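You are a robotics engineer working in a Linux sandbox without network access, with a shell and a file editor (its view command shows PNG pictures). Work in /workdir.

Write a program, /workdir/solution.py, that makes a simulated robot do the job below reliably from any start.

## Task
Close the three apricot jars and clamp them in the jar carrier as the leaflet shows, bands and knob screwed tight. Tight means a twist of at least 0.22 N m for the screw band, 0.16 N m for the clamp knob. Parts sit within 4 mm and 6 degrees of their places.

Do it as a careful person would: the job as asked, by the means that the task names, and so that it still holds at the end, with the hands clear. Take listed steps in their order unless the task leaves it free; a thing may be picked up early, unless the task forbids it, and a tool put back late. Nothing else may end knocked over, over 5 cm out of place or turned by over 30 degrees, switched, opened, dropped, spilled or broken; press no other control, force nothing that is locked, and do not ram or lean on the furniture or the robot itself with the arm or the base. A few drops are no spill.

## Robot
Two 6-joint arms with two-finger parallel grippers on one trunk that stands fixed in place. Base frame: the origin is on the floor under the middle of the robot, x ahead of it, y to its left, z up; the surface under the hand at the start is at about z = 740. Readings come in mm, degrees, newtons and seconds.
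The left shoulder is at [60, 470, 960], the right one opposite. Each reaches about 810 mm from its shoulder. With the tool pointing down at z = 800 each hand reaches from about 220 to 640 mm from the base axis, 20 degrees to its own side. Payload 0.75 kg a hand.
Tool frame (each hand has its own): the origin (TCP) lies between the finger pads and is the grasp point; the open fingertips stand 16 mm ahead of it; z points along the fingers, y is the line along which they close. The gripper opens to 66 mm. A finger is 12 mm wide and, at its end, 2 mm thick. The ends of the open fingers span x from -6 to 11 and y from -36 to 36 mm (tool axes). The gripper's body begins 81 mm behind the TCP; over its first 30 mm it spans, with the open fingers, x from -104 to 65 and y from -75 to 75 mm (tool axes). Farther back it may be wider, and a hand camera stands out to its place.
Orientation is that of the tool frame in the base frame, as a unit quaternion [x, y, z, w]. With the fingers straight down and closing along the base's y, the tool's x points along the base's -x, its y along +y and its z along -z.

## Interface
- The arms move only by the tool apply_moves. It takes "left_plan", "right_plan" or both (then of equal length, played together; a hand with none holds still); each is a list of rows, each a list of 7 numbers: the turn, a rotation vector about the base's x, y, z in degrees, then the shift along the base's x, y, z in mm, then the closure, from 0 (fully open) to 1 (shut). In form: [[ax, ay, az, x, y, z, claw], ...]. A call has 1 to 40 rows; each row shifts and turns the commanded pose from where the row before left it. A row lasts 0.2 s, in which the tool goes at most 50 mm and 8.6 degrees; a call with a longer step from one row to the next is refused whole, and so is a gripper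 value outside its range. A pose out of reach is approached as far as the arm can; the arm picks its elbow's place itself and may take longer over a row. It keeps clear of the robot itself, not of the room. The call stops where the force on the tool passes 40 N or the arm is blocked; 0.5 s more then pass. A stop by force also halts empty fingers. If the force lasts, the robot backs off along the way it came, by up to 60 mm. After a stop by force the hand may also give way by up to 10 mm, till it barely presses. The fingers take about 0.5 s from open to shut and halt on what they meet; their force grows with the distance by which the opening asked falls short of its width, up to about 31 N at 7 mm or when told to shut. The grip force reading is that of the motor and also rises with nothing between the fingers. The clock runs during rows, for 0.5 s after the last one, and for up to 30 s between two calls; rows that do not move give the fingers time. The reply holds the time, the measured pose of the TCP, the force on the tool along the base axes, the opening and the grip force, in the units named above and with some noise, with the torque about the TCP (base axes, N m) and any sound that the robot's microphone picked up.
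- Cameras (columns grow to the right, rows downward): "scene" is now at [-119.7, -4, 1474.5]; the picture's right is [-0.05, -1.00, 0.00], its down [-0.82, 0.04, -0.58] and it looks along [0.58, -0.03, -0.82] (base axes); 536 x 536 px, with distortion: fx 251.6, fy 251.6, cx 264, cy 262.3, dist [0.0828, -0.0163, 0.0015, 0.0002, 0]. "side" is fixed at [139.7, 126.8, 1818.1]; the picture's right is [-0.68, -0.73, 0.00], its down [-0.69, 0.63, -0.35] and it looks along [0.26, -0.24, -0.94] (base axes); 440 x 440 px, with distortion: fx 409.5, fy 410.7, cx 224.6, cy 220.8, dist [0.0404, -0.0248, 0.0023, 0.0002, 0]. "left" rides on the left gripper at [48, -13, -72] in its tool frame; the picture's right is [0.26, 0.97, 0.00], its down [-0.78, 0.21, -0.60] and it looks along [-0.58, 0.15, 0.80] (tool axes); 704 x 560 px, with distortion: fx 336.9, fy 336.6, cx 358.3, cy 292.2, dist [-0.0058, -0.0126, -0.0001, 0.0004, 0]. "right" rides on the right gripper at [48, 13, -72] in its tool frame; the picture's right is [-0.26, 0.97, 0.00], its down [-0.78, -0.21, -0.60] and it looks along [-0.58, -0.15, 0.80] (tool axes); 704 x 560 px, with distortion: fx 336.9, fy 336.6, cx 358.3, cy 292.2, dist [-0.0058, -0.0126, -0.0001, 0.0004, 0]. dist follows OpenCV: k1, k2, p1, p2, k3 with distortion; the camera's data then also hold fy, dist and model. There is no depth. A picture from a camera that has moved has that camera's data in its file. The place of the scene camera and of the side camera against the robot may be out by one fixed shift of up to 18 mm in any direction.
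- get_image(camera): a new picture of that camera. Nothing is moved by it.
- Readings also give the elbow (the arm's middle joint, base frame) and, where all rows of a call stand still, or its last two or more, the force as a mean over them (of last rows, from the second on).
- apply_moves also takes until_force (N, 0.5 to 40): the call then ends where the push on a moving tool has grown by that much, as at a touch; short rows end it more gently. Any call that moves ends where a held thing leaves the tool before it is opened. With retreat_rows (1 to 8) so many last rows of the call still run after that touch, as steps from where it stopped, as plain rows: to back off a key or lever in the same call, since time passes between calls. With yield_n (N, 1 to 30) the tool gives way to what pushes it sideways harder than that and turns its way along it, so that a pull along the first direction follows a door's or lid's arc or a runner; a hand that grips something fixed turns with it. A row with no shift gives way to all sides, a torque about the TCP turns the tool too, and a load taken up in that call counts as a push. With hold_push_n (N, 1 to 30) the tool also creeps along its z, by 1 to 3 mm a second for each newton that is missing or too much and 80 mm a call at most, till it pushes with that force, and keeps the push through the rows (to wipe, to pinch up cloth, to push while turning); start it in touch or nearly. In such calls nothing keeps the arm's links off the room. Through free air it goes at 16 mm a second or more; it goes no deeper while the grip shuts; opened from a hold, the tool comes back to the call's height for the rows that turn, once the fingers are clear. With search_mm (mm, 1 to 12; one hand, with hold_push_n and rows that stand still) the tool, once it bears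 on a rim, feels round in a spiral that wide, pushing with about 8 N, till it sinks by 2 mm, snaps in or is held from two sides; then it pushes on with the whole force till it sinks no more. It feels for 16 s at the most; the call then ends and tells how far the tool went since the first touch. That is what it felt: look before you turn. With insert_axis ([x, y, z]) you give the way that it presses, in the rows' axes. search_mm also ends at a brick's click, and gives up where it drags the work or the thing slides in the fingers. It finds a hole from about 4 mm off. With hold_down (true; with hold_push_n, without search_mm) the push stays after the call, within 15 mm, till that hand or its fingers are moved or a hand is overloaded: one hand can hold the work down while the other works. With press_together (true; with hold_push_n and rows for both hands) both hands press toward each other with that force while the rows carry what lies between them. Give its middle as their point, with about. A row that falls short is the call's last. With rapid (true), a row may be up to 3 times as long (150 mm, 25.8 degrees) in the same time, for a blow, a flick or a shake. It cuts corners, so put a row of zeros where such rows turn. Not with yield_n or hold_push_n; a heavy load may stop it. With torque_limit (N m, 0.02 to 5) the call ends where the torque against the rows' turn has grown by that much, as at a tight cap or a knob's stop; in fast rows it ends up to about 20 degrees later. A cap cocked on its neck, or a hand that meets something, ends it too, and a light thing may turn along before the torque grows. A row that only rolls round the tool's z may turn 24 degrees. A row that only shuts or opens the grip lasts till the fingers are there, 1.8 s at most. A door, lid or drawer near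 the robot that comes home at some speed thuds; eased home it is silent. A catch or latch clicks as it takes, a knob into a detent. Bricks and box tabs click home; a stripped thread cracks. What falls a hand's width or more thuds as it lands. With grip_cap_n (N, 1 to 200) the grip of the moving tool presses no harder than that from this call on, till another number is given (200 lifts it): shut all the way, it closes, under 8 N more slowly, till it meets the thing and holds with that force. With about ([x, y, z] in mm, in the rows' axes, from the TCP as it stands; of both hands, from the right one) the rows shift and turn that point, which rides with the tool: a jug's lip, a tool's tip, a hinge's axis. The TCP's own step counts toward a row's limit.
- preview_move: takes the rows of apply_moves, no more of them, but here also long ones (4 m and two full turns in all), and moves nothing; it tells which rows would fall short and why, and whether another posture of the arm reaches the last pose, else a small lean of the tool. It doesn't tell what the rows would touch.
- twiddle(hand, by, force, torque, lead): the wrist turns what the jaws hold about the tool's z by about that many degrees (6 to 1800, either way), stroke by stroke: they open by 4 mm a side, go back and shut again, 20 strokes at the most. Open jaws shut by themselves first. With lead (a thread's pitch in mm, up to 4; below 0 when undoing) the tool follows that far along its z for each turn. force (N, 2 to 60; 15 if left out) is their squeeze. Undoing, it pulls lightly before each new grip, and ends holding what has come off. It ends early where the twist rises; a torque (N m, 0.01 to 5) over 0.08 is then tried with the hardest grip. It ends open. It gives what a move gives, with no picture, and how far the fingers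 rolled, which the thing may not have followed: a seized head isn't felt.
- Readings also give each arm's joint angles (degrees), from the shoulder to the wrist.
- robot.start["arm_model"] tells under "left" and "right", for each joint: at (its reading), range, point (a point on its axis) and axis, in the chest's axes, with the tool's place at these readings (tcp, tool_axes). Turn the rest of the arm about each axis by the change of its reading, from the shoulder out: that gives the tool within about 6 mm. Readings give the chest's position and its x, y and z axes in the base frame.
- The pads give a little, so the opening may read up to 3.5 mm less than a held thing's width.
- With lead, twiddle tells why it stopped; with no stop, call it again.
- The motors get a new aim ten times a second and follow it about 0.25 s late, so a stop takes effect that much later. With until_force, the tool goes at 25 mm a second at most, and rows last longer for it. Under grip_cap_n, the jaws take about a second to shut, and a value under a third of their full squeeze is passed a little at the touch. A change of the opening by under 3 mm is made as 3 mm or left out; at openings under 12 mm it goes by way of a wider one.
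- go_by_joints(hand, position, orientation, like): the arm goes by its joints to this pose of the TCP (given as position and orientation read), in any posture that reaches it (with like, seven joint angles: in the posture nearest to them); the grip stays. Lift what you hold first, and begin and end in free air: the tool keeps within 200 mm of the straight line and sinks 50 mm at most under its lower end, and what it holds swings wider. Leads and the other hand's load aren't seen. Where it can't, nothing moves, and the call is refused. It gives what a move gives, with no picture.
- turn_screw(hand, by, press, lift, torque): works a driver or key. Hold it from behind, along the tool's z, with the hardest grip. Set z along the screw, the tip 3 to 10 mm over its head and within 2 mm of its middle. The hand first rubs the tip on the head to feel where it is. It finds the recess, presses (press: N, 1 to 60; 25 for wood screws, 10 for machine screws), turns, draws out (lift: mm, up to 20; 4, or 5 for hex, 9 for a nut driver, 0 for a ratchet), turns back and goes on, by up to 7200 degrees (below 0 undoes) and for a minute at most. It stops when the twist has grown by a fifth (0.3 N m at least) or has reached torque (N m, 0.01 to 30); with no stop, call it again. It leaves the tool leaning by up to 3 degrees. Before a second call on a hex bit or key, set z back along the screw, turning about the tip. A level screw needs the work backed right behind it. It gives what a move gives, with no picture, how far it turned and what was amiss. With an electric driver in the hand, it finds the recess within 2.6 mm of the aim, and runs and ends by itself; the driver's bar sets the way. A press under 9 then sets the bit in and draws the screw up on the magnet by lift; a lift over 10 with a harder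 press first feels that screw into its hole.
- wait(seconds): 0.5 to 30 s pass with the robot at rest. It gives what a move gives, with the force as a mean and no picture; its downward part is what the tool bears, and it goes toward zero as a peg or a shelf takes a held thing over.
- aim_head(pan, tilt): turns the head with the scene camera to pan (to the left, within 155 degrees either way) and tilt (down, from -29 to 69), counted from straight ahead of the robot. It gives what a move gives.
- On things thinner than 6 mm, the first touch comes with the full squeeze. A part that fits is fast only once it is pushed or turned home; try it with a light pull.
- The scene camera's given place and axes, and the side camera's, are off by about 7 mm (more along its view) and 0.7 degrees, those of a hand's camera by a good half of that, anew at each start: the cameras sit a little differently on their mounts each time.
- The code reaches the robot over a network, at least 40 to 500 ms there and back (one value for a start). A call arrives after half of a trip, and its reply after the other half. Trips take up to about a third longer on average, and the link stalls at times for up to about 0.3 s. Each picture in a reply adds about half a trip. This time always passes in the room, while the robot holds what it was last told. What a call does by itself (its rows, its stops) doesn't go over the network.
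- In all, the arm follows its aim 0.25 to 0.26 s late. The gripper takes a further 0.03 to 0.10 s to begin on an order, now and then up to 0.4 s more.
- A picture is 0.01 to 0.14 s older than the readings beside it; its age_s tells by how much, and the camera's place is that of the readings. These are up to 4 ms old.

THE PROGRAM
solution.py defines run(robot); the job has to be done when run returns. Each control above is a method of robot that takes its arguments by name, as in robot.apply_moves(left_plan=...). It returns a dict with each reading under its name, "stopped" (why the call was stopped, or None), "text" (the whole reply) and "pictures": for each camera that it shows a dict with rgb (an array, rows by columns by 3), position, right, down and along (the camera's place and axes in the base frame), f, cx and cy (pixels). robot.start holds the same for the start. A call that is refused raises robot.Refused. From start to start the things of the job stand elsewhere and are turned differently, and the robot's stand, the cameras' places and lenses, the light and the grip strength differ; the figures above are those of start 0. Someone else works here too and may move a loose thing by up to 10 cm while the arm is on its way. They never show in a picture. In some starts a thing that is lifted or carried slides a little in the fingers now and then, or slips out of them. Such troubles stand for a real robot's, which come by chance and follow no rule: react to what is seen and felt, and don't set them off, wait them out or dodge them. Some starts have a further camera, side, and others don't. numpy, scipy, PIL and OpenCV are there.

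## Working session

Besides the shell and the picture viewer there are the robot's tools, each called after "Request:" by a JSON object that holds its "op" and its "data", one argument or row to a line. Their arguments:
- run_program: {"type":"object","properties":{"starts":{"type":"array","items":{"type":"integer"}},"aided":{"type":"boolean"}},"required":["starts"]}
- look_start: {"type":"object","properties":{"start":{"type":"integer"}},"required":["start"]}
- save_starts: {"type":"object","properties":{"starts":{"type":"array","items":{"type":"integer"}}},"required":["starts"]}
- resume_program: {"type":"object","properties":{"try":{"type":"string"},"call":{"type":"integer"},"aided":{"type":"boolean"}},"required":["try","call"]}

Start 0 reads:
time_s: 0.0
left_position: [351.1, 12.0, 952.7]
left_orientation: [0.004, 1.0, 0.007, -0.005]
left_contact_force: [1.7, -0.2, 0.1]
left_moment: [0.01, 0.04, 0.0]
left_gripper_width: 66.1
left_grasp_force: 0.0
left_joint angles: [57.5, 42.5, 0.0, 45.4, 0.1, 93.2, 57.1]
left_elbow: [191.9, 262.1, 1141.0]
right_position: [398.1, -326.5, 1006.2]
right_orientation: [-0.001, 1.0, -0.002, -0.007]
right_contact_force: [-0.5, 0.1, -0.6]
right_moment: [-0.03, -0.02, 0.01]
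right_gripper_width: 66.1
right_grasp_force: 0.1
right_joint angles: [23.0, 2.9, 0.0, 96.8, 0.1, 81.1, 22.8]
right_elbow: [129.2, -440.9, 1257.1]
chest position: [0.1, 0.0, 960.1]
chest axes: [[1.0, -0.0002, 0.0], [0.0002, 1.0, 0.0], [0.0, 0.0, 1.0]]
head pan, tilt: [-2.6, 54.8]
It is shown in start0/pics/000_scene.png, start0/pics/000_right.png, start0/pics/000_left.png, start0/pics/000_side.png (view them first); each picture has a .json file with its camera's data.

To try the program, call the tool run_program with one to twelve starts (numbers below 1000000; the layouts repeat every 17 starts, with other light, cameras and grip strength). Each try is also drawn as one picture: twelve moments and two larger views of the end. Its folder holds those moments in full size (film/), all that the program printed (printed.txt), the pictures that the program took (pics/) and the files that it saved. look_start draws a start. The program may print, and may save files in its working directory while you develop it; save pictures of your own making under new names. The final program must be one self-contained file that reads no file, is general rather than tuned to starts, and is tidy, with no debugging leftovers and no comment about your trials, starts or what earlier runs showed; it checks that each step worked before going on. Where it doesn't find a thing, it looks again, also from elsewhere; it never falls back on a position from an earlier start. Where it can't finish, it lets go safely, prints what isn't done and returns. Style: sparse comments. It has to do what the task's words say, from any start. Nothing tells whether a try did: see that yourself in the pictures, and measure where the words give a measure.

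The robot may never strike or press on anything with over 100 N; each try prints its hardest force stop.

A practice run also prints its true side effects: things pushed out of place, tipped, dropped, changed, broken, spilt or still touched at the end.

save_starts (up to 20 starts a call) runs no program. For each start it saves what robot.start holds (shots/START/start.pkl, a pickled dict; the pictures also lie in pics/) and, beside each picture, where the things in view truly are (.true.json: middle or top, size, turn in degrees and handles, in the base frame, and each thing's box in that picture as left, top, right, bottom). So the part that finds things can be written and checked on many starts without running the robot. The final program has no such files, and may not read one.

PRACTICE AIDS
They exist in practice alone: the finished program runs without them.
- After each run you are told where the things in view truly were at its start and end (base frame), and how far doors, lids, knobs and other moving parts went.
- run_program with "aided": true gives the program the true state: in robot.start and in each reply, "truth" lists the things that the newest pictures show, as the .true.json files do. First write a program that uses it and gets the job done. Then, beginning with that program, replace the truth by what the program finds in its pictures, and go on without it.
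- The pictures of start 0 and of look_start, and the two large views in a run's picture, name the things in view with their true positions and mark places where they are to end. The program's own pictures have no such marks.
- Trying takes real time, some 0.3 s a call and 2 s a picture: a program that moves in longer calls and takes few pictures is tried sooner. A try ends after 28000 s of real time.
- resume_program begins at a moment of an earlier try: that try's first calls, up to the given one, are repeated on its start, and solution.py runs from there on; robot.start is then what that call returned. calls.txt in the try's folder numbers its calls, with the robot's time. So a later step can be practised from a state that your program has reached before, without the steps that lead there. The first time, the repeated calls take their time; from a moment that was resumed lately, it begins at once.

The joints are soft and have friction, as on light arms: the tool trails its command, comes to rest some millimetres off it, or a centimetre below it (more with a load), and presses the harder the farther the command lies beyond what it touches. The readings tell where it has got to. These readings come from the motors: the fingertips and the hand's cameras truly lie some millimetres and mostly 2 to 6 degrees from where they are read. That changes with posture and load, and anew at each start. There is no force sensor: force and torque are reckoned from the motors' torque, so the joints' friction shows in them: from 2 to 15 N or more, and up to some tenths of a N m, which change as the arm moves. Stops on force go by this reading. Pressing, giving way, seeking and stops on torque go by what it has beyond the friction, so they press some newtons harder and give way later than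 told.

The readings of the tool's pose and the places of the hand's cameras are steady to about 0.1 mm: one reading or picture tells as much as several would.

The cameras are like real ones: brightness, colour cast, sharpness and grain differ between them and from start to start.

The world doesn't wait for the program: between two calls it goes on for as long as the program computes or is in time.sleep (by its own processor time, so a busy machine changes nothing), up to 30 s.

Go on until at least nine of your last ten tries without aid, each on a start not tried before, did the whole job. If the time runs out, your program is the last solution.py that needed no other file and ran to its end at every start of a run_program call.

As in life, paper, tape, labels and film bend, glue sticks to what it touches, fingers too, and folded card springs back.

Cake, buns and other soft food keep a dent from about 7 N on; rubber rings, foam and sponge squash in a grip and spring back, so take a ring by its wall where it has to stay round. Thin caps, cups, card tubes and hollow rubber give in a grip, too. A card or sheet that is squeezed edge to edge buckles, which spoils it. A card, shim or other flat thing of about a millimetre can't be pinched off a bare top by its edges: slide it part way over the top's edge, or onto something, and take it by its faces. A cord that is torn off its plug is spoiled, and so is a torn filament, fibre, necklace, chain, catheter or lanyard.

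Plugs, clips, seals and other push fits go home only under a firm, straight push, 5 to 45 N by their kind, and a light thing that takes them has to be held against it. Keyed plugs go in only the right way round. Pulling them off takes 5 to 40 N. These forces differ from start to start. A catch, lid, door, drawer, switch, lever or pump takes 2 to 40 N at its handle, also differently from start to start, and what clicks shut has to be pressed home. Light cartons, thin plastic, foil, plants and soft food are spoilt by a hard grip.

```bash
cd /workdir; ls -laR . | head -50; nproc; free -g; python3 -V; pip list 2>/dev/null
```

```text
.:
total 16
drwxr-xr-x  4 agent agent 4096 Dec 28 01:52 .
drwxr-xr-x 22 root  root  4096 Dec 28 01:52 ..
drwxr-xr-x  2 agent agent 4096 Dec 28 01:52 pics
drwxr-xr-x  3 agent agent 4096 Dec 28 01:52 start0

./pics:
total 8
drwxr-xr-x 2 agent agent 4096 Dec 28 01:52 .
drwxr-xr-x 4 agent agent 4096 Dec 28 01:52 ..

./start0:
total 12
drwxr-xr-x 3 agent agent 4096 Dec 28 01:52 .
drwxr-xr-x 4 agent agent 4096 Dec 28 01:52 ..
drwxr-xr-x 2 agent agent 4096 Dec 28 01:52 pics

./start0/pics:
total 1728
drwxr-xr-x 2 agent agent   4096 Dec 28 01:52 .
drwxr-xr-x 3 agent agent   4096 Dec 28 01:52 ..
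-rw-r--r-- 1 agent agent    275 Jan  1  1970 000_left.json
-rw-r--r-- 1 agent agent 490556 Jan  1  1970 000_left.png
-rw-r--r-- 1 agent agent    278 Jan  1  1970 000_right.json
-rw-r--r-- 1 agent agent 489630 Jan  1  1970 000_right.png
-rw-r--r-- 1 agent agent    275 Jan  1  1970 000_scene.json
-rw-r--r-- 1 agent agent 449574 Jan  1  1970 000_scene.png
-rw-r--r-- 1 agent agent    272 Jan  1  1970 000_side.json
-rw-r--r-- 1 agent agent 310503 Jan  1  1970 000_side.png
2
               total        used        free      shared  buff/cache   available
Mem:               3           0           3           0           0           3
Swap:              0           0           0
Python 3.13.15
```

View /workdir/start0/pics/000_scene.png

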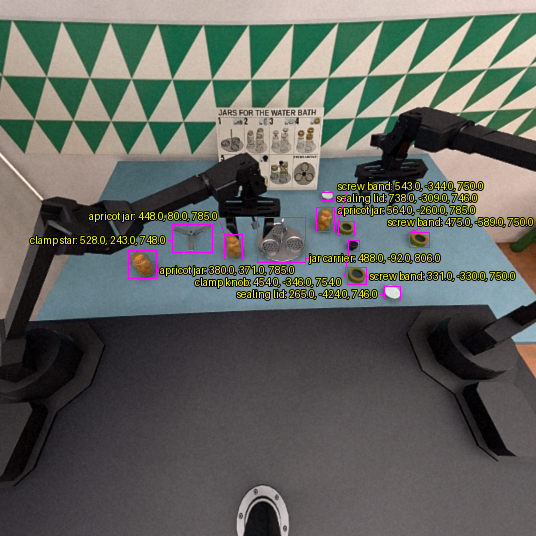

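View /workdir/start0/pics/000_right.png

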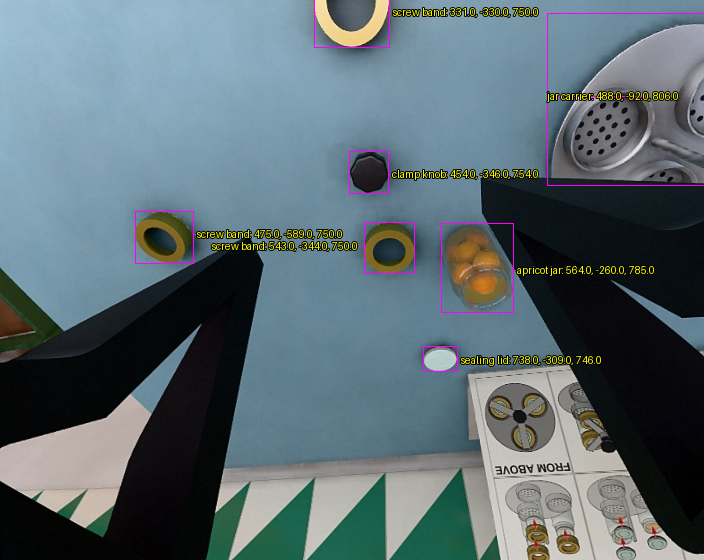

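View /workdir/start0/pics/000_left.png

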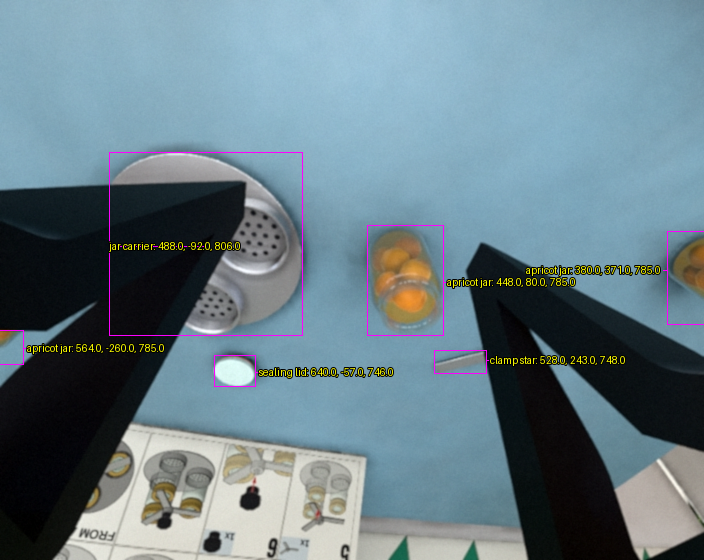

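View /workdir/start0/pics/000_side.png

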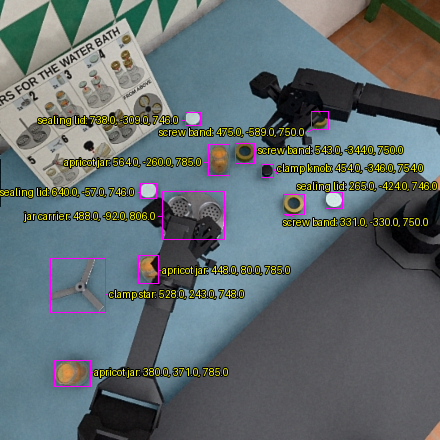

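Request:
{"op": "save_starts", "data": {
  "starts": [0,1,2,3,4,5,6,7,8,9,10,11,12,13,14,15,16]
}}

```text
shots/0: start.pkl, pics/000_scene.true.json, pics/000_right.true.json, pics/000_left.true.json, pics/000_side.true.json
shots/1: start.pkl, pics/000_scene.true.json, pics/000_right.true.json, pics/000_left.true.json, pics/000_side.true.json
shots/2: start.pkl, pics/000_scene.true.json, pics/000_right.true.json, pics/000_left.true.json, pics/000_side.true.json
shots/3: start.pkl, pics/000_scene.true.json, pics/000_right.true.json, pics/000_left.true.json, pics/000_side.true.json
shots/4: start.pkl, pics/000_scene.true.json, pics/000_right.true.json, pics/000_left.true.json, pics/000_side.true.json
shots/5: start.pkl, pics/000_scene.true.json, pics/000_right.true.json, pics/000_left.true.json, pics/000_side.true.json
shots/6: start.pkl, pics/000_scene.true.json, pics/000_right.true.json, pics/000_left.true.json, pics/000_side.true.json
shots/7: start.pkl, pics/000_scene.true.json, pics/000_right.true.json, pics/000_left.true.json, pics/000_side.true.json
shots/8: start.pkl, pics/000_scene.true.json, pics/000_right.true.json, pics/000_left.true.json, pics/000_side.true.json
shots/9: start.pkl, pics/000_scene.true.json, pics/000_right.true.json, pics/000_left.true.json, pics/000_side.true.json
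shots/10: start.pkl, pics/000_scene.true.json, pics/000_right.true.json, pics/000_left.true.json, pics/000_side.true.json
shots/11: start.pkl, pics/000_scene.true.json, pics/000_right.true.json, pics/000_left.true.json, pics/000_side.true.json
shots/12: start.pkl, pics/000_scene.true.json, pics/000_right.true.json, pics/000_left.true.json, pics/000_side.true.json
shots/13: start.pkl, pics/000_scene.true.json, pics/000_right.true.json, pics/000_left.true.json, pics/000_side.true.json
shots/14: start.pkl, pics/000_scene.true.json, pics/000_right.true.json, pics/000_left.true.json, pics/000_side.true.json
shots/15: start.pkl, pics/000_scene.true.json, pics/000_right.true.json, pics/000_left.true.json, pics/000_side.true.json
shots/16: start.pkl, pics/000_scene.true.json, pics/000_right.true.json, pics/000_left.true.json, pics/000_side.true.json
```

```bash
cd /workdir; cat start0/pics/*.json; echo; python3 -c "
import numpy, scipy, cv2, PIL; print(numpy.__version__, scipy.__version__, cv2.__version__, PIL.__version__)"; python3 -c "import matplotlib" ; python3 -c "import sklearn"; python3 -c "import torch"; python3 -c "import mujoco"; which gcc g++ cc
```

```text
{"position": [303.5, -0.8, 1024.5], "right": [-0.2482, 0.9686, 0.0163], "down": [0.7833, 0.1909, 0.5915], "along": [0.5699, 0.1597, -0.8061], "f": 336.9, "cx": 358.3, "cy": 292.2, "fy": 336.6, "dist": [-0.0058, -0.0126, -0.0001, 0.0004, 0], "model": "radial", "age_s": 0.078}{"position": [350.5, -313.8, 1080.1], "right": [0.255, 0.9669, -0.0066], "down": [0.7836, -0.2027, 0.5872], "along": [0.5664, -0.1549, -0.8094], "f": 336.9, "cx": 358.3, "cy": 292.2, "fy": 336.6, "dist": [-0.0058, -0.0126, -0.0001, 0.0004, 0], "model": "radial", "age_s": 0.087}{"position": [-119.7, -4.0, 1474.5], "right": [-0.0462, -0.9989, 0.0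], "down": [-0.8162, 0.0377, -0.5765], "along": [0.5759, -0.0266, -0.8171], "f": 251.6, "cx": 264.0, "cy": 262.3, "fy": 251.6, "dist": [0.0828, -0.0163, 0.0015, 0.0002, 0], "model": "radial", "age_s": 0.087}{"position": [139.7, 126.8, 1818.1], "right": [-0.678, -0.735, 0.0], "down": [-0.6873, 0.634, -0.3544], "along": [0.2605, -0.2403, -0.9351], "f": 409.5, "cx": 224.6, "cy": 220.8, "fy": 410.7, "dist": [0.0404, -0.0248, 0.0023, 0.0002, 0], "model": "radial", "age_s": 0.075}
2.3.5 1.16.1 4.12.0 12.3.0
Traceback (most recent call last):
  File "<string>", line 1, in <module>
    import matplotlib
ModuleNotFoundError: No module named 'matplotlib'
Traceback (most recent call last):
  File "<string>", line 1, in <module>
    import sklearn
ModuleNotFoundError: No module named 'sklearn'
Traceback (most recent call last):
  File "<string>", line 1, in <module>
    import torch
ModuleNotFoundError: No module named 'torch'
which: no gcc in (/usr/local/sbin:/usr/local/bin:/usr/sbin:/usr/bin:/sbin:/bin)
which: no g++ in (/usr/local/sbin:/usr/local/bin:/usr/sbin:/usr/bin:/sbin:/bin)
which: no cc in (/usr/local/sbin:/usr/local/bin:/usr/sbin:/usr/bin:/sbin:/bin)
```

```bash
cd /workdir; ls shots/0 shots/0/pics; cat shots/0/pics/000_scene.true.json; echo; python3 -c "
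import pickle
s=pickle.load(open('shots/0/start.pkl','rb'))
for k,v in s.items():
    if k=='pictures':
        for c,p in v.items(): print(c,{a:(b if a!='rgb' else b.shape) for a,b in p.items()})
    else: print(k,repr(v))
"; for i in $(seq 0 16); do ls shots/$i/pics/*.png | wc -l; done | tr '\n' ' '
```

```text
shots/0:
pics
start.pkl

shots/0/pics:
000_left.json
000_left.png
000_left.true.json
000_right.json
000_right.png
000_right.true.json
000_scene.json
000_scene.png
000_scene.true.json
000_side.json
000_side.png
000_side.true.json
{"time_s": 0.0, "things": [{"name": "jar carrier", "centre": [488.0, -92.0, 806.0], "size": [176.0, 176.0, 132.0], "yaw": -84.0, "tilt": 0, "foot_top_z": [740.0, 872.0], "box": [257, 217, 305, 262]}, {"name": "apricot jar", "centre": [564.0, -260.0, 785.0], "size": [56.0, 56.0, 90.0], "yaw": -97.0, "tilt": 0, "foot_top_z": [740.0, 830.0], "box": [316, 207, 334, 231]}, {"name": "sealing lid", "centre": [640.0, -57.0, 746.0], "size": [45.0, 45.0, 13.0], "yaw": -25.0, "tilt": 0, "foot_top_z": [740.0, 753.0]}, {"name": "apricot jar", "centre": [448.0, 80.0, 785.0], "size": [56.0, 56.0, 90.0], "yaw": -76.0, "tilt": 0, "foot_top_z": [740.0, 830.0], "box": [224, 234, 242, 259]}, {"name": "sealing lid", "centre": [265.0, -424.0, 746.0], "size": [45.0, 45.0, 13.0], "yaw": -162.0, "tilt": 0, "foot_top_z": [740.0, 753.0], "box": [384, 286, 400, 299]}, {"name": "apricot jar", "centre": [380.0, 371.0, 785.0], "size": [56.0, 56.0, 90.0], "yaw": 120.0, "tilt": 0, "foot_top_z": [740.0, 830.0], "box": [128, 250, 156, 278]}, {"name": "sealing lid", "centre": [738.0, -309.0, 746.0], "size": [45.0, 45.0, 13.0], "yaw": 24.0, "tilt": 0, "foot_top_z": [740.0, 753.0], "box": [321, 192, 333, 200]}, {"name": "clamp star", "centre": [528.0, 243.0, 748.0], "size":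 [148.0, 128.0, 16.0], "yaw": 94.0, "tilt": 0, "foot_top_z": [740.0, 756.0], "box": [172, 224, 212, 252]}, {"name": "screw band", "centre": [475.0, -589.0, 750.0], "size": [54.0, 54.0, 20.0], "yaw": -55.0, "tilt": 0, "foot_top_z": [740.0, 760.0], "box": [409, 232, 429, 247]}, {"name": "screw band", "centre": [331.0, -330.0, 750.0], "size": [54.0, 54.0, 20.0], "yaw": 1.0, "tilt": 0, "foot_top_z": [740.0, 760.0], "box": [347, 267, 366, 284]}, {"name": "screw band", "centre": [543.0, -344.0, 750.0], "size": [54.0, 54.0, 20.0], "yaw": -71.0, "tilt": 0, "foot_top_z": [740.0, 760.0], "box": [338, 221, 354, 235]}, {"name": "clamp knob", "centre": [454.0, -346.0, 754.0], "size": [36.0, 36.0, 28.0], "yaw": -42.0, "tilt": 0, "foot_top_z": [740.0, 768.0], "box": [348, 240, 359, 251]}]}
stopped None
text 'time_s: 0.0\nleft_position: [351.1, 12.0, 952.7]\nleft_orientation: [0.004, 1.0, 0.007, -0.005]\nleft_contact_force: [1.7, -0.2, 0.1]\nleft_moment: [0.01, 0.04, 0.0]\nleft_gripper_width: 66.1\nleft_grasp_force: 0.0\nleft_joint angles: [57.5, 42.5, 0.0, 45.4, 0.1, 93.2, 57.1]\nleft_elbow: [191.9, 262.1, 1141.0]\nright_position: [398.1, -326.5, 1006.2]\nright_orientation: [-0.001, 1.0, -0.002, -0.007]\nright_contact_force: [-0.5, 0.1, -0.6]\nright_moment: [-0.03, -0.02, 0.01]\nright_gripper_width: 66.1\nright_grasp_force: 0.1\nright_joint angles: [23.0, 2.9, 0.0, 96.8, 0.1, 81.1, 22.8]\nright_elbow: [129.2, -440.9, 1257.1]\nchest position: [0.1, 0.0, 960.1]\nchest axes: [[1.0, -0.0002, 0.0], [0.0002, 1.0, 0.0], [0.0, 0.0, 1.0]]\nhead pan, tilt: [-2.6, 54.8]'
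time_s 0.0
left_position [351.1, 12.0, 952.7]
left_orientation [0.004, 1.0, 0.007, -0.005]
left_contact_force [1.7, -0.2, 0.1]
left_moment [0.01, 0.04, 0.0]
left_gripper_width 66.1
left_grasp_force 0.0
left_joint angles [57.5, 42.5, 0.0, 45.4, 0.1, 93.2, 57.1]
left_elbow [191.9, 262.1, 1141.0]
right_position [398.1, -326.5, 1006.2]
right_orientation [-0.001, 1.0, -0.002, -0.007]
right_contact_force [-0.5, 0.1, -0.6]
right_moment [-0.03, -0.02, 0.01]
right_gripper_width 66.1
right_grasp_force 0.1
right_joint angles [23.0, 2.9, 0.0, 96.8, 0.1, 81.1, 22.8]
right_elbow [129.2, -440.9, 1257.1]
chest position [0.1, 0.0, 960.1]
chest axes [[1.0, -0.0002, 0.0], [0.0002, 1.0, 0.0], [0.0, 0.0, 1.0]]
head pan, tilt [-2.6, 54.8]
scene {'position': array([-119.7,   -4. , 1474.5]), 'right': array([-0.0462, -0.9989,  0.    ]), 'down': array([-0.8162,  0.0377, -0.5765]), 'along': array([ 0.5759, -0.0266, -0.8171]), 'f': 251.6, 'cx': 264.0, 'cy': 262.3, 'fy': 251.6, 'dist': array([ 0.0828, -0.0163,  0.0015,  0.0002,  0.    ]), 'model': 'radial', 'age_s': 0.087, 'rgb': (536, 536, 3)}
right {'position': array([ 350.5, -313.8, 1080.1]), 'right': array([ 0.255 ,  0.9669, -0.0066]), 'down': array([ 0.7836, -0.2027,  0.5872]), 'along': array([ 0.5664, -0.1549, -0.8094]), 'f': 336.9, 'cx': 358.3, 'cy': 292.2, 'fy': 336.6, 'dist': array([-0.0058, -0.0126, -0.0001,  0.0004,  0.    ]), 'model': 'radial', 'age_s': 0.087, 'rgb': (560, 704, 3)}
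left {'position': array([ 3.0350e+02, -8.0000e-01,  1.0245e+03]), 'right': array([-0.2482,  0.9686,  0.0163]), 'down': array([0.7833, 0.1909, 0.5915]), 'along': array([ 0.5699,  0.1597, -0.8061]), 'f': 336.9, 'cx': 358.3, 'cy': 292.2, 'fy': 336.6, 'dist': array([-0.0058, -0.0126, -0.0001,  0.0004,  0.    ]), 'model': 'radial', 'age_s': 0.078, 'rgb': (560, 704, 3)}
side {'position': array([ 139.7,  126.8, 1818.1]), 'right': array([-0.678, -0.735,  0.   ]), 'down': array([-0.6873,  0.634 , -0.3544]), 'along': array([ 0.2605, -0.2403, -0.9351]), 'f': 409.5, 'cx': 224.6, 'cy': 220.8, 'fy': 410.7, 'dist': array([ 0.0404, -0.0248,  0.0023,  0.0002,  0.    ]), 'model': 'radial', 'age_s': 0.075, 'rgb': (440, 440, 3)}
arm_model {'left': {'at': [57.51, 42.48, 0.0, 45.38, 0.13, 93.19, 57.08], 'range': [[-175.0, 175.0], [-104.0, 70.0], [0.0, 0.0], [2.0, 178.0], [-175.0, 175.0], [-105.0, 126.0], [-175.0, 175.0]], 'point': [[60.0, 470.0, -48.0], [60.0, 470.0, 0.0], [60.0, 470.0, 0.0], [192.4, 262.1, 181.1], [299.7, 93.5, 188.5], [353.4, 9.2, 192.3], [352.2, 10.7, 87.6]], 'axis': [[0.0, 0.0, -1.0], [0.8435, 0.5371, 0.0], [0.0, 0.0, 0.0], [0.8435, 0.5371, 0.0], [-0.5367, 0.8429, -0.0374], [0.8436, 0.537, -0.0023], [0.0117, -0.0141, 0.9998]], 'slides': [False, False, False, False, False, False, False], 'tcp': [351.1, 12.0, -7.4], 'tool_axes': [[-0.9999, 0.0068, 0.011], [0.007, 0.9999, 0.014], [-0.0109, 0.0141, -0.9998]]}, 'right': {'at': [22.95, 2.9, 0.0, 96.83, 0.13, 81.13, 22.77], 'range': [[-175.0, 175.0], [-104.0, 70.0], [0.0, 0.0], [2.0, 178.0], [-175.0, 175.0], [-105.0, 126.0], [-175.0, 175.0]], 'point': [[60.0, -470.0, -48.0], [60.0, -470.0, 0.0], [60.0, -470.0, 0.0], [128.8, -440.9, 296.6], [310.3, -364.0, 262.8], [401.0, -325.6, 245.9], [399.5, -326.0, 141.2]], 'axis': [[0.0, 0.0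, 1.0], [-0.3899, 0.9208, 0.0], [0.0, 0.0, 0.0], [-0.3899, 0.9208, 0.0], [0.9076, 0.3843, -0.169], [-0.3896, 0.921, 0.0022], [-0.0147, -0.0039, -0.9999]], 'slides': [False, False, False, False, False, False, False], 'tcp': [398.2, -326.4, 46.2], 'tool_axes': [[-0.9999, -0.0021, 0.0139], [-0.0021, 1.0, -0.0038], [-0.0139, -0.0039, -0.9999]]}}
4 4 4 4 4 4 4 4 4 4 4 4 4 4 4 4 4 
```

```bash
cd /workdir; mkdir -p dev tmp; cat > dev/lay.py <<'E'
import json,glob,pickle,numpy as np,cv2
for i in range(17):
    s=pickle.load(open(f'shots/{i}/start.pkl','rb'))
    T={}
    for f in glob.glob(f'shots/{i}/pics/*.true.json'):
        for t in json.load(open(f))['things']:
            T[(t['name'],tuple(t['centre']))]=t
    print(i,s['left_position'],s['right_position'],s['head pan, tilt'],list(s['pictures']),s['pictures']['scene']['position'])
    for k in sorted(T): print('   ',k[0],k[1],T[k]['size'],T[k]['yaw'],T[k]['tilt'])
ims=[cv2.imread(f'shots/{i}/pics/000_scene.png')[60:360] for i in range(17)]
ims.append(ims[0]*0)
for j in range(2):
    cv2.imwrite(f'tmp/sc{j}.png',np.vstack([np.hstack(ims[9*j+3*r:9*j+3*r+3]) for r in range(3)]))
E
python3 dev/lay.py
```

```text
0 [351.1, 12.0, 952.7] [398.1, -326.5, 1006.2] [-2.6, 54.8] ['scene', 'right', 'left', 'side'] [-119.7   -4.  1474.5]
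    apricot jar (380.0, 371.0, 785.0) [56.0, 56.0, 90.0] 120.0 0
    apricot jar (448.0, 80.0, 785.0) [56.0, 56.0, 90.0] -76.0 0
    apricot jar (564.0, -260.0, 785.0) [56.0, 56.0, 90.0] -97.0 0
    clamp knob (454.0, -346.0, 754.0) [36.0, 36.0, 28.0] -42.0 0
    clamp star (528.0, 243.0, 748.0) [148.0, 128.0, 16.0] 94.0 0
    jar carrier (488.0, -92.0, 806.0) [176.0, 176.0, 132.0] -84.0 0
    screw band (331.0, -330.0, 750.0) [54.0, 54.0, 20.0] 1.0 0
    screw band (475.0, -589.0, 750.0) [54.0, 54.0, 20.0] -55.0 0
    screw band (543.0, -344.0, 750.0) [54.0, 54.0, 20.0] -71.0 0
    sealing lid (265.0, -424.0, 746.0) [45.0, 45.0, 13.0] -162.0 0
    sealing lid (640.0, -57.0, 746.0) [45.0, 45.0, 13.0] -25.0 0
    sealing lid (738.0, -309.0, 746.0) [45.0, 45.0, 13.0] 24.0 0
1 [327.0, 133.3, 1054.3] [322.5, -142.8, 1017.0] [-0.3, 52.1] ['scene', 'right', 'left', 'side'] [-1.1590e+02 -4.0000e-01  1.4787e+03]
    apricot jar (313.0, 347.0, 785.0) [56.0, 56.0, 90.0] -158.0 0
    apricot jar (589.0, 130.0, 785.0) [56.0, 56.0, 90.0] 116.0 0
    apricot jar (601.0, 226.0, 785.0) [56.0, 56.0, 90.0] 12.0 0
    clamp knob (689.0, 196.0, 754.0) [36.0, 36.0, 28.0] 178.0 0
    clamp star (546.0, 546.0, 748.0) [148.0, 128.0, 16.0] -45.0 0
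    jar carrier (381.0, 81.0, 806.0) [176.0, 176.0, 132.0] 179.0 0
    screw band (555.0, -250.0, 750.0) [54.0, 54.0, 20.0] 28.0 0
    screw band (564.0, 42.0, 750.0) [54.0, 54.0, 20.0] 89.0 0
    screw band (582.0, -99.0, 750.0) [54.0, 54.0, 20.0] 81.0 0
    sealing lid (315.0, -170.0, 746.0) [45.0, 45.0, 13.0] -38.0 0
    sealing lid (436.0, -132.0, 746.0) [45.0, 45.0, 13.0] 67.0 0
    sealing lid (455.0, -387.0, 746.0) [45.0, 45.0, 13.0] -39.0 0
2 [283.9, 51.6, 1053.6] [426.6, -282.4, 1024.1] [-0.8, 58.4] ['scene', 'right', 'left', 'side'] [-1.2490e+02 -1.2000e+00  1.4691e+03]
    apricot jar (416.0, 312.0, 785.0) [56.0, 56.0, 90.0] -140.0 0
    apricot jar (520.0, 368.0, 785.0) [56.0, 56.0, 90.0] -161.0 0
    apricot jar (558.0, 253.0, 785.0) [56.0, 56.0, 90.0] -51.0 0
    clamp knob (661.0, -418.0, 754.0) [36.0, 36.0, 28.0] -81.0 0
    clamp star (592.0, 21.0, 748.0) [148.0, 128.0, 16.0] 115.0 0
    jar carrier (322.0, -8.0, 806.0) [176.0, 176.0, 132.0] -107.0 0
    screw band (457.0, -276.0, 750.0) [54.0, 54.0, 20.0] -89.0 0
    screw band (539.0, -178.0, 750.0) [54.0, 54.0, 20.0] 121.0 0
    screw band (724.0, -322.0, 750.0) [54.0, 54.0, 20.0] 127.0 0
    sealing lid (302.0, -317.0, 746.0) [45.0, 45.0, 13.0] -44.0 0
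    sealing lid (456.0, -439.0, 746.0) [45.0, 45.0, 13.0] 53.0 0
    sealing lid (655.0, -175.0, 746.0) [45.0, 45.0, 13.0] -157.0 0
3 [326.8, 134.4, 1057.2] [313.7, -162.8, 1037.6] [2.6, 55.6] ['scene', 'right', 'left', 'side'] [-120.8    3.9 1473.2]
    apricot jar (295.0, -38.0, 785.0) [56.0, 56.0, 90.0] -41.0 0
    apricot jar (459.0, 229.0, 785.0) [56.0, 56.0, 90.0] -84.0 0
    apricot jar (475.0, 392.0, 785.0) [56.0, 56.0, 90.0] -178.0 0
    clamp knob (561.0, -224.0, 754.0) [36.0, 36.0, 28.0] 177.0 0
    clamp star (610.0, 176.0, 748.0) [148.0, 128.0, 16.0] -86.0 0
    jar carrier (569.0, -83.0, 806.0) [176.0, 176.0, 132.0] -79.0 0
    screw band (398.0, -5.0, 750.0) [54.0, 54.0, 20.0] 162.0 0
    screw band (595.0, -430.0, 750.0) [54.0, 54.0, 20.0] -95.0 0
    screw band (683.0, -356.0, 750.0) [54.0, 54.0, 20.0] 54.0 0
    sealing lid (311.0, -141.0, 746.0) [45.0, 45.0, 13.0] 60.0 0
    sealing lid (412.0, -369.0, 746.0) [45.0, 45.0, 13.0] -148.0 0
    sealing lid (569.0, -285.0, 746.0) [45.0, 45.0, 13.0] 6.0 0
4 [322.4, 143.9, 1053.8] [389.4, -148.0, 954.2] [1.4, 47.8] ['scene', 'right', 'left', 'side'] [-110.4    2.3 1485.8]
    apricot jar (354.0, 79.0, 785.0) [56.0, 56.0, 90.0] 174.0 0
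    apricot jar (389.0, 290.0, 785.0) [56.0, 56.0, 90.0] 22.0 0
    apricot jar (397.0, 437.0, 785.0) [56.0, 56.0, 90.0] -177.0 0
    clamp knob (552.0, -417.0, 754.0) [36.0, 36.0, 28.0] -14.0 0
    clamp star (602.0, 182.0, 748.0) [148.0, 128.0, 16.0] -118.0 0
    jar carrier (517.0, -49.0, 806.0) [176.0, 176.0, 132.0] -90.0 0
    screw band (334.0, -4.0, 750.0) [54.0, 54.0, 20.0] -178.0 0
    screw band (363.0, -265.0, 750.0) [54.0, 54.0, 20.0] 88.0 0
    screw band (443.0, -279.0, 750.0) [54.0, 54.0, 20.0] -67.0 0
    sealing lid (266.0, -298.0, 746.0) [45.0, 45.0, 13.0] -37.0 0
    sealing lid (539.0, -216.0, 746.0) [45.0, 45.0, 13.0] -152.0 0
    sealing lid (628.0, -343.0, 746.0) [45.0, 45.0, 13.0] 10.0 0
5 [262.9, 119.7, 1082.2] [335.8, -106.7, 1023.1] [9.6, 55.7] ['scene', 'right', 'left', 'side'] [-122.1   14.4 1473.1]
    apricot jar (283.0, 122.0, 785.0) [56.0, 56.0, 90.0] 30.0 0
    apricot jar (337.0, 467.0, 785.0) [56.0, 56.0, 90.0] -132.0 0
    apricot jar (367.0, 336.0, 785.0) [56.0, 56.0, 90.0] 13.0 0
    clamp knob (608.0, -58.0, 754.0) [36.0, 36.0, 28.0] -127.0 0
    clamp star (607.0, 500.0, 748.0) [148.0, 128.0, 16.0] -122.0 0
    jar carrier (577.0, 112.0, 806.0) [176.0, 176.0, 132.0] 66.0 0
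    screw band (287.0, -252.0, 750.0) [54.0, 54.0, 20.0] -164.0 0
    screw band (437.0, -222.0, 750.0) [54.0, 54.0, 20.0] 125.0 0
    screw band (608.0, -271.0, 750.0) [54.0, 54.0, 20.0] 3.0 0
    sealing lid (393.0, 185.0, 746.0) [45.0, 45.0, 13.0] 74.0 0
    sealing lid (450.0, -72.0, 746.0) [45.0, 45.0, 13.0] -22.0 0
    sealing lid (515.0, -342.0, 746.0) [45.0, 45.0, 13.0] -110.0 0
6 [346.0, 64.9, 974.7] [390.1, -280.7, 1017.6] [-2.2, 58.5] ['scene', 'right', 'left', 'side'] [-125.    -3.2 1469. ]
    apricot jar (322.0, 296.0, 785.0) [56.0, 56.0, 90.0] -109.0 0
    apricot jar (323.0, 117.0, 785.0) [56.0, 56.0, 90.0] 144.0 0
    apricot jar (366.0, -20.0, 785.0) [56.0, 56.0, 90.0] 44.0 0
    clamp knob (548.0, -189.0, 754.0) [36.0, 36.0, 28.0] 81.0 0
    clamp star (563.0, 255.0, 748.0) [148.0, 128.0, 16.0] 174.0 0
    jar carrier (561.0, 22.0, 806.0) [176.0, 176.0, 132.0] 5.0 0
    screw band (455.0, -299.0, 750.0) [54.0, 54.0, 20.0] 158.0 0
    screw band (574.0, -334.0, 750.0) [54.0, 54.0, 20.0] -1.0 0
    screw band (697.0, -123.0, 750.0) [54.0, 54.0, 20.0] -162.0 0
    sealing lid (458.0, -175.0, 746.0) [45.0, 45.0, 13.0] -53.0 0
    sealing lid (500.0, -384.0, 746.0) [45.0, 45.0, 13.0] -14.0 0
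    sealing lid (601.0, -405.0, 746.0) [45.0, 45.0, 13.0] 178.0 0
7 [328.6, 129.8, 985.4] [368.7, -195.5, 1029.7] [-0.6, 59.5] ['scene', 'right', 'left', 'side'] [-1.2650e+02 -9.0000e-01  1.4676e+03]
    apricot jar (401.0, 225.0, 785.0) [56.0, 56.0, 90.0] 77.0 0
    apricot jar (520.0, 427.0, 785.0) [56.0, 56.0, 90.0] -141.0 0
    apricot jar (584.0, -99.0, 785.0) [56.0, 56.0, 90.0] 145.0 0
    clamp knob (315.0, -166.0, 754.0) [36.0, 36.0, 28.0] 117.0 0
    clamp star (650.0, 139.0, 748.0) [148.0, 128.0, 16.0] -177.0 0
    jar carrier (373.0, 74.0, 806.0) [176.0, 176.0, 132.0] -170.0 0
    screw band (389.0, -95.0, 750.0) [54.0, 54.0, 20.0] 171.0 0
    screw band (529.0, -386.0, 750.0) [54.0, 54.0, 20.0] 160.0 0
    screw band (636.0, -243.0, 750.0) [54.0, 54.0, 20.0] 153.0 0
    sealing lid (364.0, -316.0, 746.0) [45.0, 45.0, 13.0] -46.0 0
    sealing lid (505.0, -258.0, 746.0) [45.0, 45.0, 13.0] 54.0 0
    sealing lid (523.0, -476.0, 746.0) [45.0, 45.0, 13.0] -85.0 0
8 [341.0, 90.1, 1026.0] [313.6, -162.0, 1056.9] [6.2, 55.7] ['scene', 'right', 'left', 'side'] [-121.3    9.3 1473.1]
    apricot jar (314.0, 398.0, 785.0) [56.0, 56.0, 90.0] -154.0 0
    apricot jar (422.0, 407.0, 785.0) [56.0, 56.0, 90.0] 135.0 0
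    apricot jar (489.0, 201.0, 785.0) [56.0, 56.0, 90.0] -90.0 0
    clamp knob (415.0, -269.0, 754.0) [36.0, 36.0, 28.0] -139.0 0
    clamp star (641.0, 268.0, 748.0) [148.0, 128.0, 16.0] -180.0 0
    jar carrier (593.0, 33.0, 806.0) [176.0, 176.0, 132.0] -142.0 0
    screw band (503.0, -281.0, 750.0) [54.0, 54.0, 20.0] 162.0 0
    screw band (587.0, -274.0, 750.0) [54.0, 54.0, 20.0] -175.0 0
    screw band (611.0, -371.0, 750.0) [54.0, 54.0, 20.0] 139.0 0
    sealing lid (400.0, -127.0, 746.0) [45.0, 45.0, 13.0] 38.0 0
    sealing lid (414.0, 86.0, 746.0) [45.0, 45.0, 13.0] 103.0 0
    sealing lid (428.0, -4.0, 746.0) [45.0, 45.0, 13.0] 1.0 0
9 [340.4, 93.2, 1035.8] [338.4, -245.1, 1075.7] [-3.8, 48.1] ['scene', 'right', 'left', 'side'] [-111.1   -6.4 1485.2]
    apricot jar (353.0, 124.0, 785.0) [56.0, 56.0, 90.0] -165.0 0
    apricot jar (479.0, 254.0, 785.0) [56.0, 56.0, 90.0] -126.0 0
    apricot jar (636.0, 367.0, 785.0) [56.0, 56.0, 90.0] -74.0 0
    clamp knob (506.0, -228.0, 754.0) [36.0, 36.0, 28.0] -112.0 0
    clamp star (662.0, 127.0, 748.0) [148.0, 128.0, 16.0] 89.0 0
    jar carrier (411.0, -68.0, 806.0) [176.0, 176.0, 132.0] -27.0 0
    screw band (515.0, -360.0, 750.0) [54.0, 54.0, 20.0] -29.0 0
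    screw band (623.0, -334.0, 750.0) [54.0, 54.0, 20.0] -109.0 0
    screw band (626.0, -455.0, 750.0) [54.0, 54.0, 20.0] 89.0 0
    sealing lid (350.0, -298.0, 746.0) [45.0, 45.0, 13.0] 171.0 0
    sealing lid (607.0, -121.0, 746.0) [45.0, 45.0, 13.0] -73.0 0
    sealing lid (693.0, -230.0, 746.0) [45.0, 45.0, 13.0] -155.0 0
10 [285.1, 40.6, 1069.1] [403.4, -405.6, 1065.3] [-9.7, 39.9] ['scene', 'right', 'left', 'side'] [-103.4  -17.8 1499.6]
    apricot jar (398.0, 130.0, 785.0) [56.0, 56.0, 90.0] 137.0 0
    apricot jar (433.0, 23.0, 785.0) [56.0, 56.0, 90.0] 83.0 0
    apricot jar (493.0, 243.0, 785.0) [56.0, 56.0, 90.0] 31.0 0
    clamp knob (726.0, -285.0, 754.0) [36.0, 36.0, 28.0] 99.0 0
    clamp star (569.0, 77.0, 748.0) [148.0, 128.0, 16.0] -89.0 0
    jar carrier (477.0, -185.0, 806.0) [176.0, 176.0, 132.0] 27.0 0
    screw band (296.0, -480.0, 750.0) [54.0, 54.0, 20.0] -124.0 0
    screw band (559.0, -421.0, 750.0) [54.0, 54.0, 20.0] -8.0 0
    screw band (679.0, -380.0, 750.0) [54.0, 54.0, 20.0] 179.0 0
    sealing lid (284.0, -346.0, 746.0) [45.0, 45.0, 13.0] -36.0 0
    sealing lid (605.0, -565.0, 746.0) [45.0, 45.0, 13.0] -82.0 0
    sealing lid (701.0, -182.0, 746.0) [45.0, 45.0, 13.0] 22.0 0
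11 [344.6, 71.7, 990.6] [366.8, -199.1, 1011.8] [-7.0, 57.0] ['scene', 'right', 'left', 'side'] [-123.4  -10.2 1471.2]
    apricot jar (310.0, 117.0, 785.0) [56.0, 56.0, 90.0] -105.0 0
    apricot jar (451.0, 306.0, 785.0) [56.0, 56.0, 90.0] 177.0 0
    apricot jar (656.0, -72.0, 785.0) [56.0, 56.0, 90.0] 136.0 0
    clamp knob (486.0, -493.0, 754.0) [36.0, 36.0, 28.0] -31.0 0
    clamp star (579.0, 113.0, 748.0) [148.0, 128.0, 16.0] -152.0 0
    jar carrier (370.0, -37.0, 806.0) [176.0, 176.0, 132.0] -1.0 0
    screw band (497.0, -261.0, 750.0) [54.0, 54.0, 20.0] 29.0 0
    screw band (599.0, -347.0, 750.0) [54.0, 54.0, 20.0] -89.0 0
    screw band (670.0, -268.0, 750.0) [54.0, 54.0, 20.0] -15.0 0
    sealing lid (454.0, -594.0, 746.0) [45.0, 45.0, 13.0] -112.0 0
    sealing lid (572.0, -172.0, 746.0) [45.0, 45.0, 13.0] 144.0 0
    sealing lid (651.0, -184.0, 746.0) [45.0, 45.0, 13.0] 66.0 0
12 [326.3, 133.9, 1022.7] [312.9, -163.4, 1079.3] [1.4, 45.6] ['scene', 'right', 'left', 'side'] [-107.9    2.5 1489.5]
    apricot jar (399.0, 316.0, 785.0) [56.0, 56.0, 90.0] -79.0 0
    apricot jar (409.0, 164.0, 785.0) [56.0, 56.0, 90.0] 122.0 0
    apricot jar (469.0, 400.0, 785.0) [56.0, 56.0, 90.0] 171.0 0
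    clamp knob (587.0, -238.0, 754.0) [36.0, 36.0, 28.0] -166.0 0
    clamp star (581.0, 237.0, 748.0) [148.0, 128.0, 16.0] 103.0 0
    jar carrier (454.0, -11.0, 806.0) [176.0, 176.0, 132.0] -87.0 0
    screw band (469.0, -248.0, 750.0) [54.0, 54.0, 20.0] -111.0 0
    screw band (582.0, -321.0, 750.0) [54.0, 54.0, 20.0] 153.0 0
    screw band (671.0, -348.0, 750.0) [54.0, 54.0, 20.0] -25.0 0
    sealing lid (364.0, -169.0, 746.0) [45.0, 45.0, 13.0] -64.0 0
    sealing lid (425.0, -349.0, 746.0) [45.0, 45.0, 13.0] 48.0 0
    sealing lid (512.0, -163.0, 746.0) [45.0, 45.0, 13.0] 47.0 0
13 [366.7, 198.6, 991.5] [272.3, -94.3, 1066.0] [3.8, 45.8] ['scene', 'right', 'left', 'side'] [-108.3    6.7 1489.1]
    apricot jar (260.0, 304.0, 785.0) [56.0, 56.0, 90.0] -6.0 0
    apricot jar (375.0, 134.0, 785.0) [56.0, 56.0, 90.0] 30.0 0
    apricot jar (535.0, 578.0, 785.0) [56.0, 56.0, 90.0] -50.0 0
    clamp knob (536.0, -354.0, 754.0) [36.0, 36.0, 28.0] -89.0 0
    clamp star (647.0, 342.0, 748.0) [148.0, 128.0, 16.0] -5.0 0
    jar carrier (574.0, 80.0, 806.0) [176.0, 176.0, 132.0] -78.0 0
    screw band (314.0, -294.0, 750.0) [54.0, 54.0, 20.0] 20.0 0
    screw band (407.0, -92.0, 750.0) [54.0, 54.0, 20.0] 99.0 0
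    screw band (546.0, -218.0, 750.0) [54.0, 54.0, 20.0] -178.0 0
    sealing lid (426.0, 236.0, 746.0) [45.0, 45.0, 13.0] -154.0 0
    sealing lid (652.0, -87.0, 746.0) [45.0, 45.0, 13.0] -68.0 0
    sealing lid (690.0, -174.0, 746.0) [45.0, 45.0, 13.0] 169.0 0
14 [284.4, 51.0, 1044.7] [411.8, -276.7, 1017.6] [2.1, 55.4] ['scene', 'right', 'left', 'side'] [-120.6    3.2 1473.5]
    apricot jar (320.0, 151.0, 785.0) [56.0, 56.0, 90.0] 135.0 0
    apricot jar (391.0, -85.0, 785.0) [56.0, 56.0, 90.0] -47.0 0
    apricot jar (589.0, 389.0, 785.0) [56.0, 56.0, 90.0] -162.0 0
    clamp knob (575.0, -200.0, 754.0) [36.0, 36.0, 28.0] 83.0 0
    clamp star (529.0, 229.0, 748.0) [148.0, 128.0, 16.0] -107.0 0
    jar carrier (559.0, -11.0, 806.0) [176.0, 176.0, 132.0] -103.0 0
    screw band (394.0, -326.0, 750.0) [54.0, 54.0, 20.0] -10.0 0
    screw band (673.0, -201.0, 750.0) [54.0, 54.0, 20.0] 99.0 0
    screw band (692.0, -323.0, 750.0) [54.0, 54.0, 20.0] -67.0 0
    sealing lid (499.0, -173.0, 746.0) [45.0, 45.0, 13.0] 112.0 0
    sealing lid (544.0, -496.0, 746.0) [45.0, 45.0, 13.0] 141.0 0
    sealing lid (544.0, -261.0, 746.0) [45.0, 45.0, 13.0] -89.0 0
15 [321.7, 146.8, 1028.9] [381.2, -168.5, 976.6] [3.6, 43.9] ['scene', 'right', 'left', 'side'] [-106.2    6.4 1492.4]
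    apricot jar (356.0, 238.0, 785.0) [56.0, 56.0, 90.0] -41.0 0
    apricot jar (392.0, 502.0, 785.0) [56.0, 56.0, 90.0] 45.0 0
    apricot jar (403.0, 387.0, 785.0) [56.0, 56.0, 90.0] -146.0 0
    clamp knob (675.0, -104.0, 754.0) [36.0, 36.0, 28.0] 118.0 0
    clamp star (560.0, 291.0, 748.0) [148.0, 128.0, 16.0] -88.0 0
    jar carrier (523.0, 38.0, 806.0) [176.0, 176.0, 132.0] -96.0 0
    screw band (368.0, -346.0, 750.0) [54.0, 54.0, 20.0] -63.0 0
    screw band (425.0, -180.0, 750.0) [54.0, 54.0, 20.0] 156.0 0
    screw band (598.0, -149.0, 750.0) [54.0, 54.0, 20.0] 10.0 0
    sealing lid (345.0, 34.0, 746.0) [45.0, 45.0, 13.0] 98.0 0
    sealing lid (584.0, -349.0, 746.0) [45.0, 45.0, 13.0] -75.0 0
    sealing lid (585.0, -249.0, 746.0) [45.0, 45.0, 13.0] 97.0 0
16 [320.1, 150.2, 1061.7] [319.0, -151.0, 1032.3] [10.3, 48.7] ['scene', 'right', 'left', 'side'] [-113.1   17.1 1484.3]
    apricot jar (265.0, 211.0, 785.0) [56.0, 56.0, 90.0] 169.0 0
    apricot jar (470.0, 274.0, 785.0) [56.0, 56.0, 90.0] 1.0 0
    apricot jar (648.0, 174.0, 785.0) [56.0, 56.0, 90.0] 48.0 0
    clamp knob (550.0, 21.0, 754.0) [36.0, 36.0, 28.0] -1.0 0
    clamp star (563.0, 442.0, 748.0) [148.0, 128.0, 16.0] 31.0 0
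    jar carrier (392.0, 41.0, 806.0) [176.0, 176.0, 132.0] 31.0 0
    screw band (324.0, -276.0, 750.0) [54.0, 54.0, 20.0] -166.0 0
    screw band (414.0, -274.0, 750.0) [54.0, 54.0, 20.0] -62.0 0
    screw band (602.0, -103.0, 750.0) [54.0, 54.0, 20.0] 162.0 0
    sealing lid (346.0, -147.0, 746.0) [45.0, 45.0, 13.0] 161.0 0
    sealing lid (647.0, -336.0, 746.0) [45.0, 45.0, 13.0] -169.0 0
    sealing lid (647.0, -217.0, 746.0) [45.0, 45.0, 13.0] 65.0 0
```

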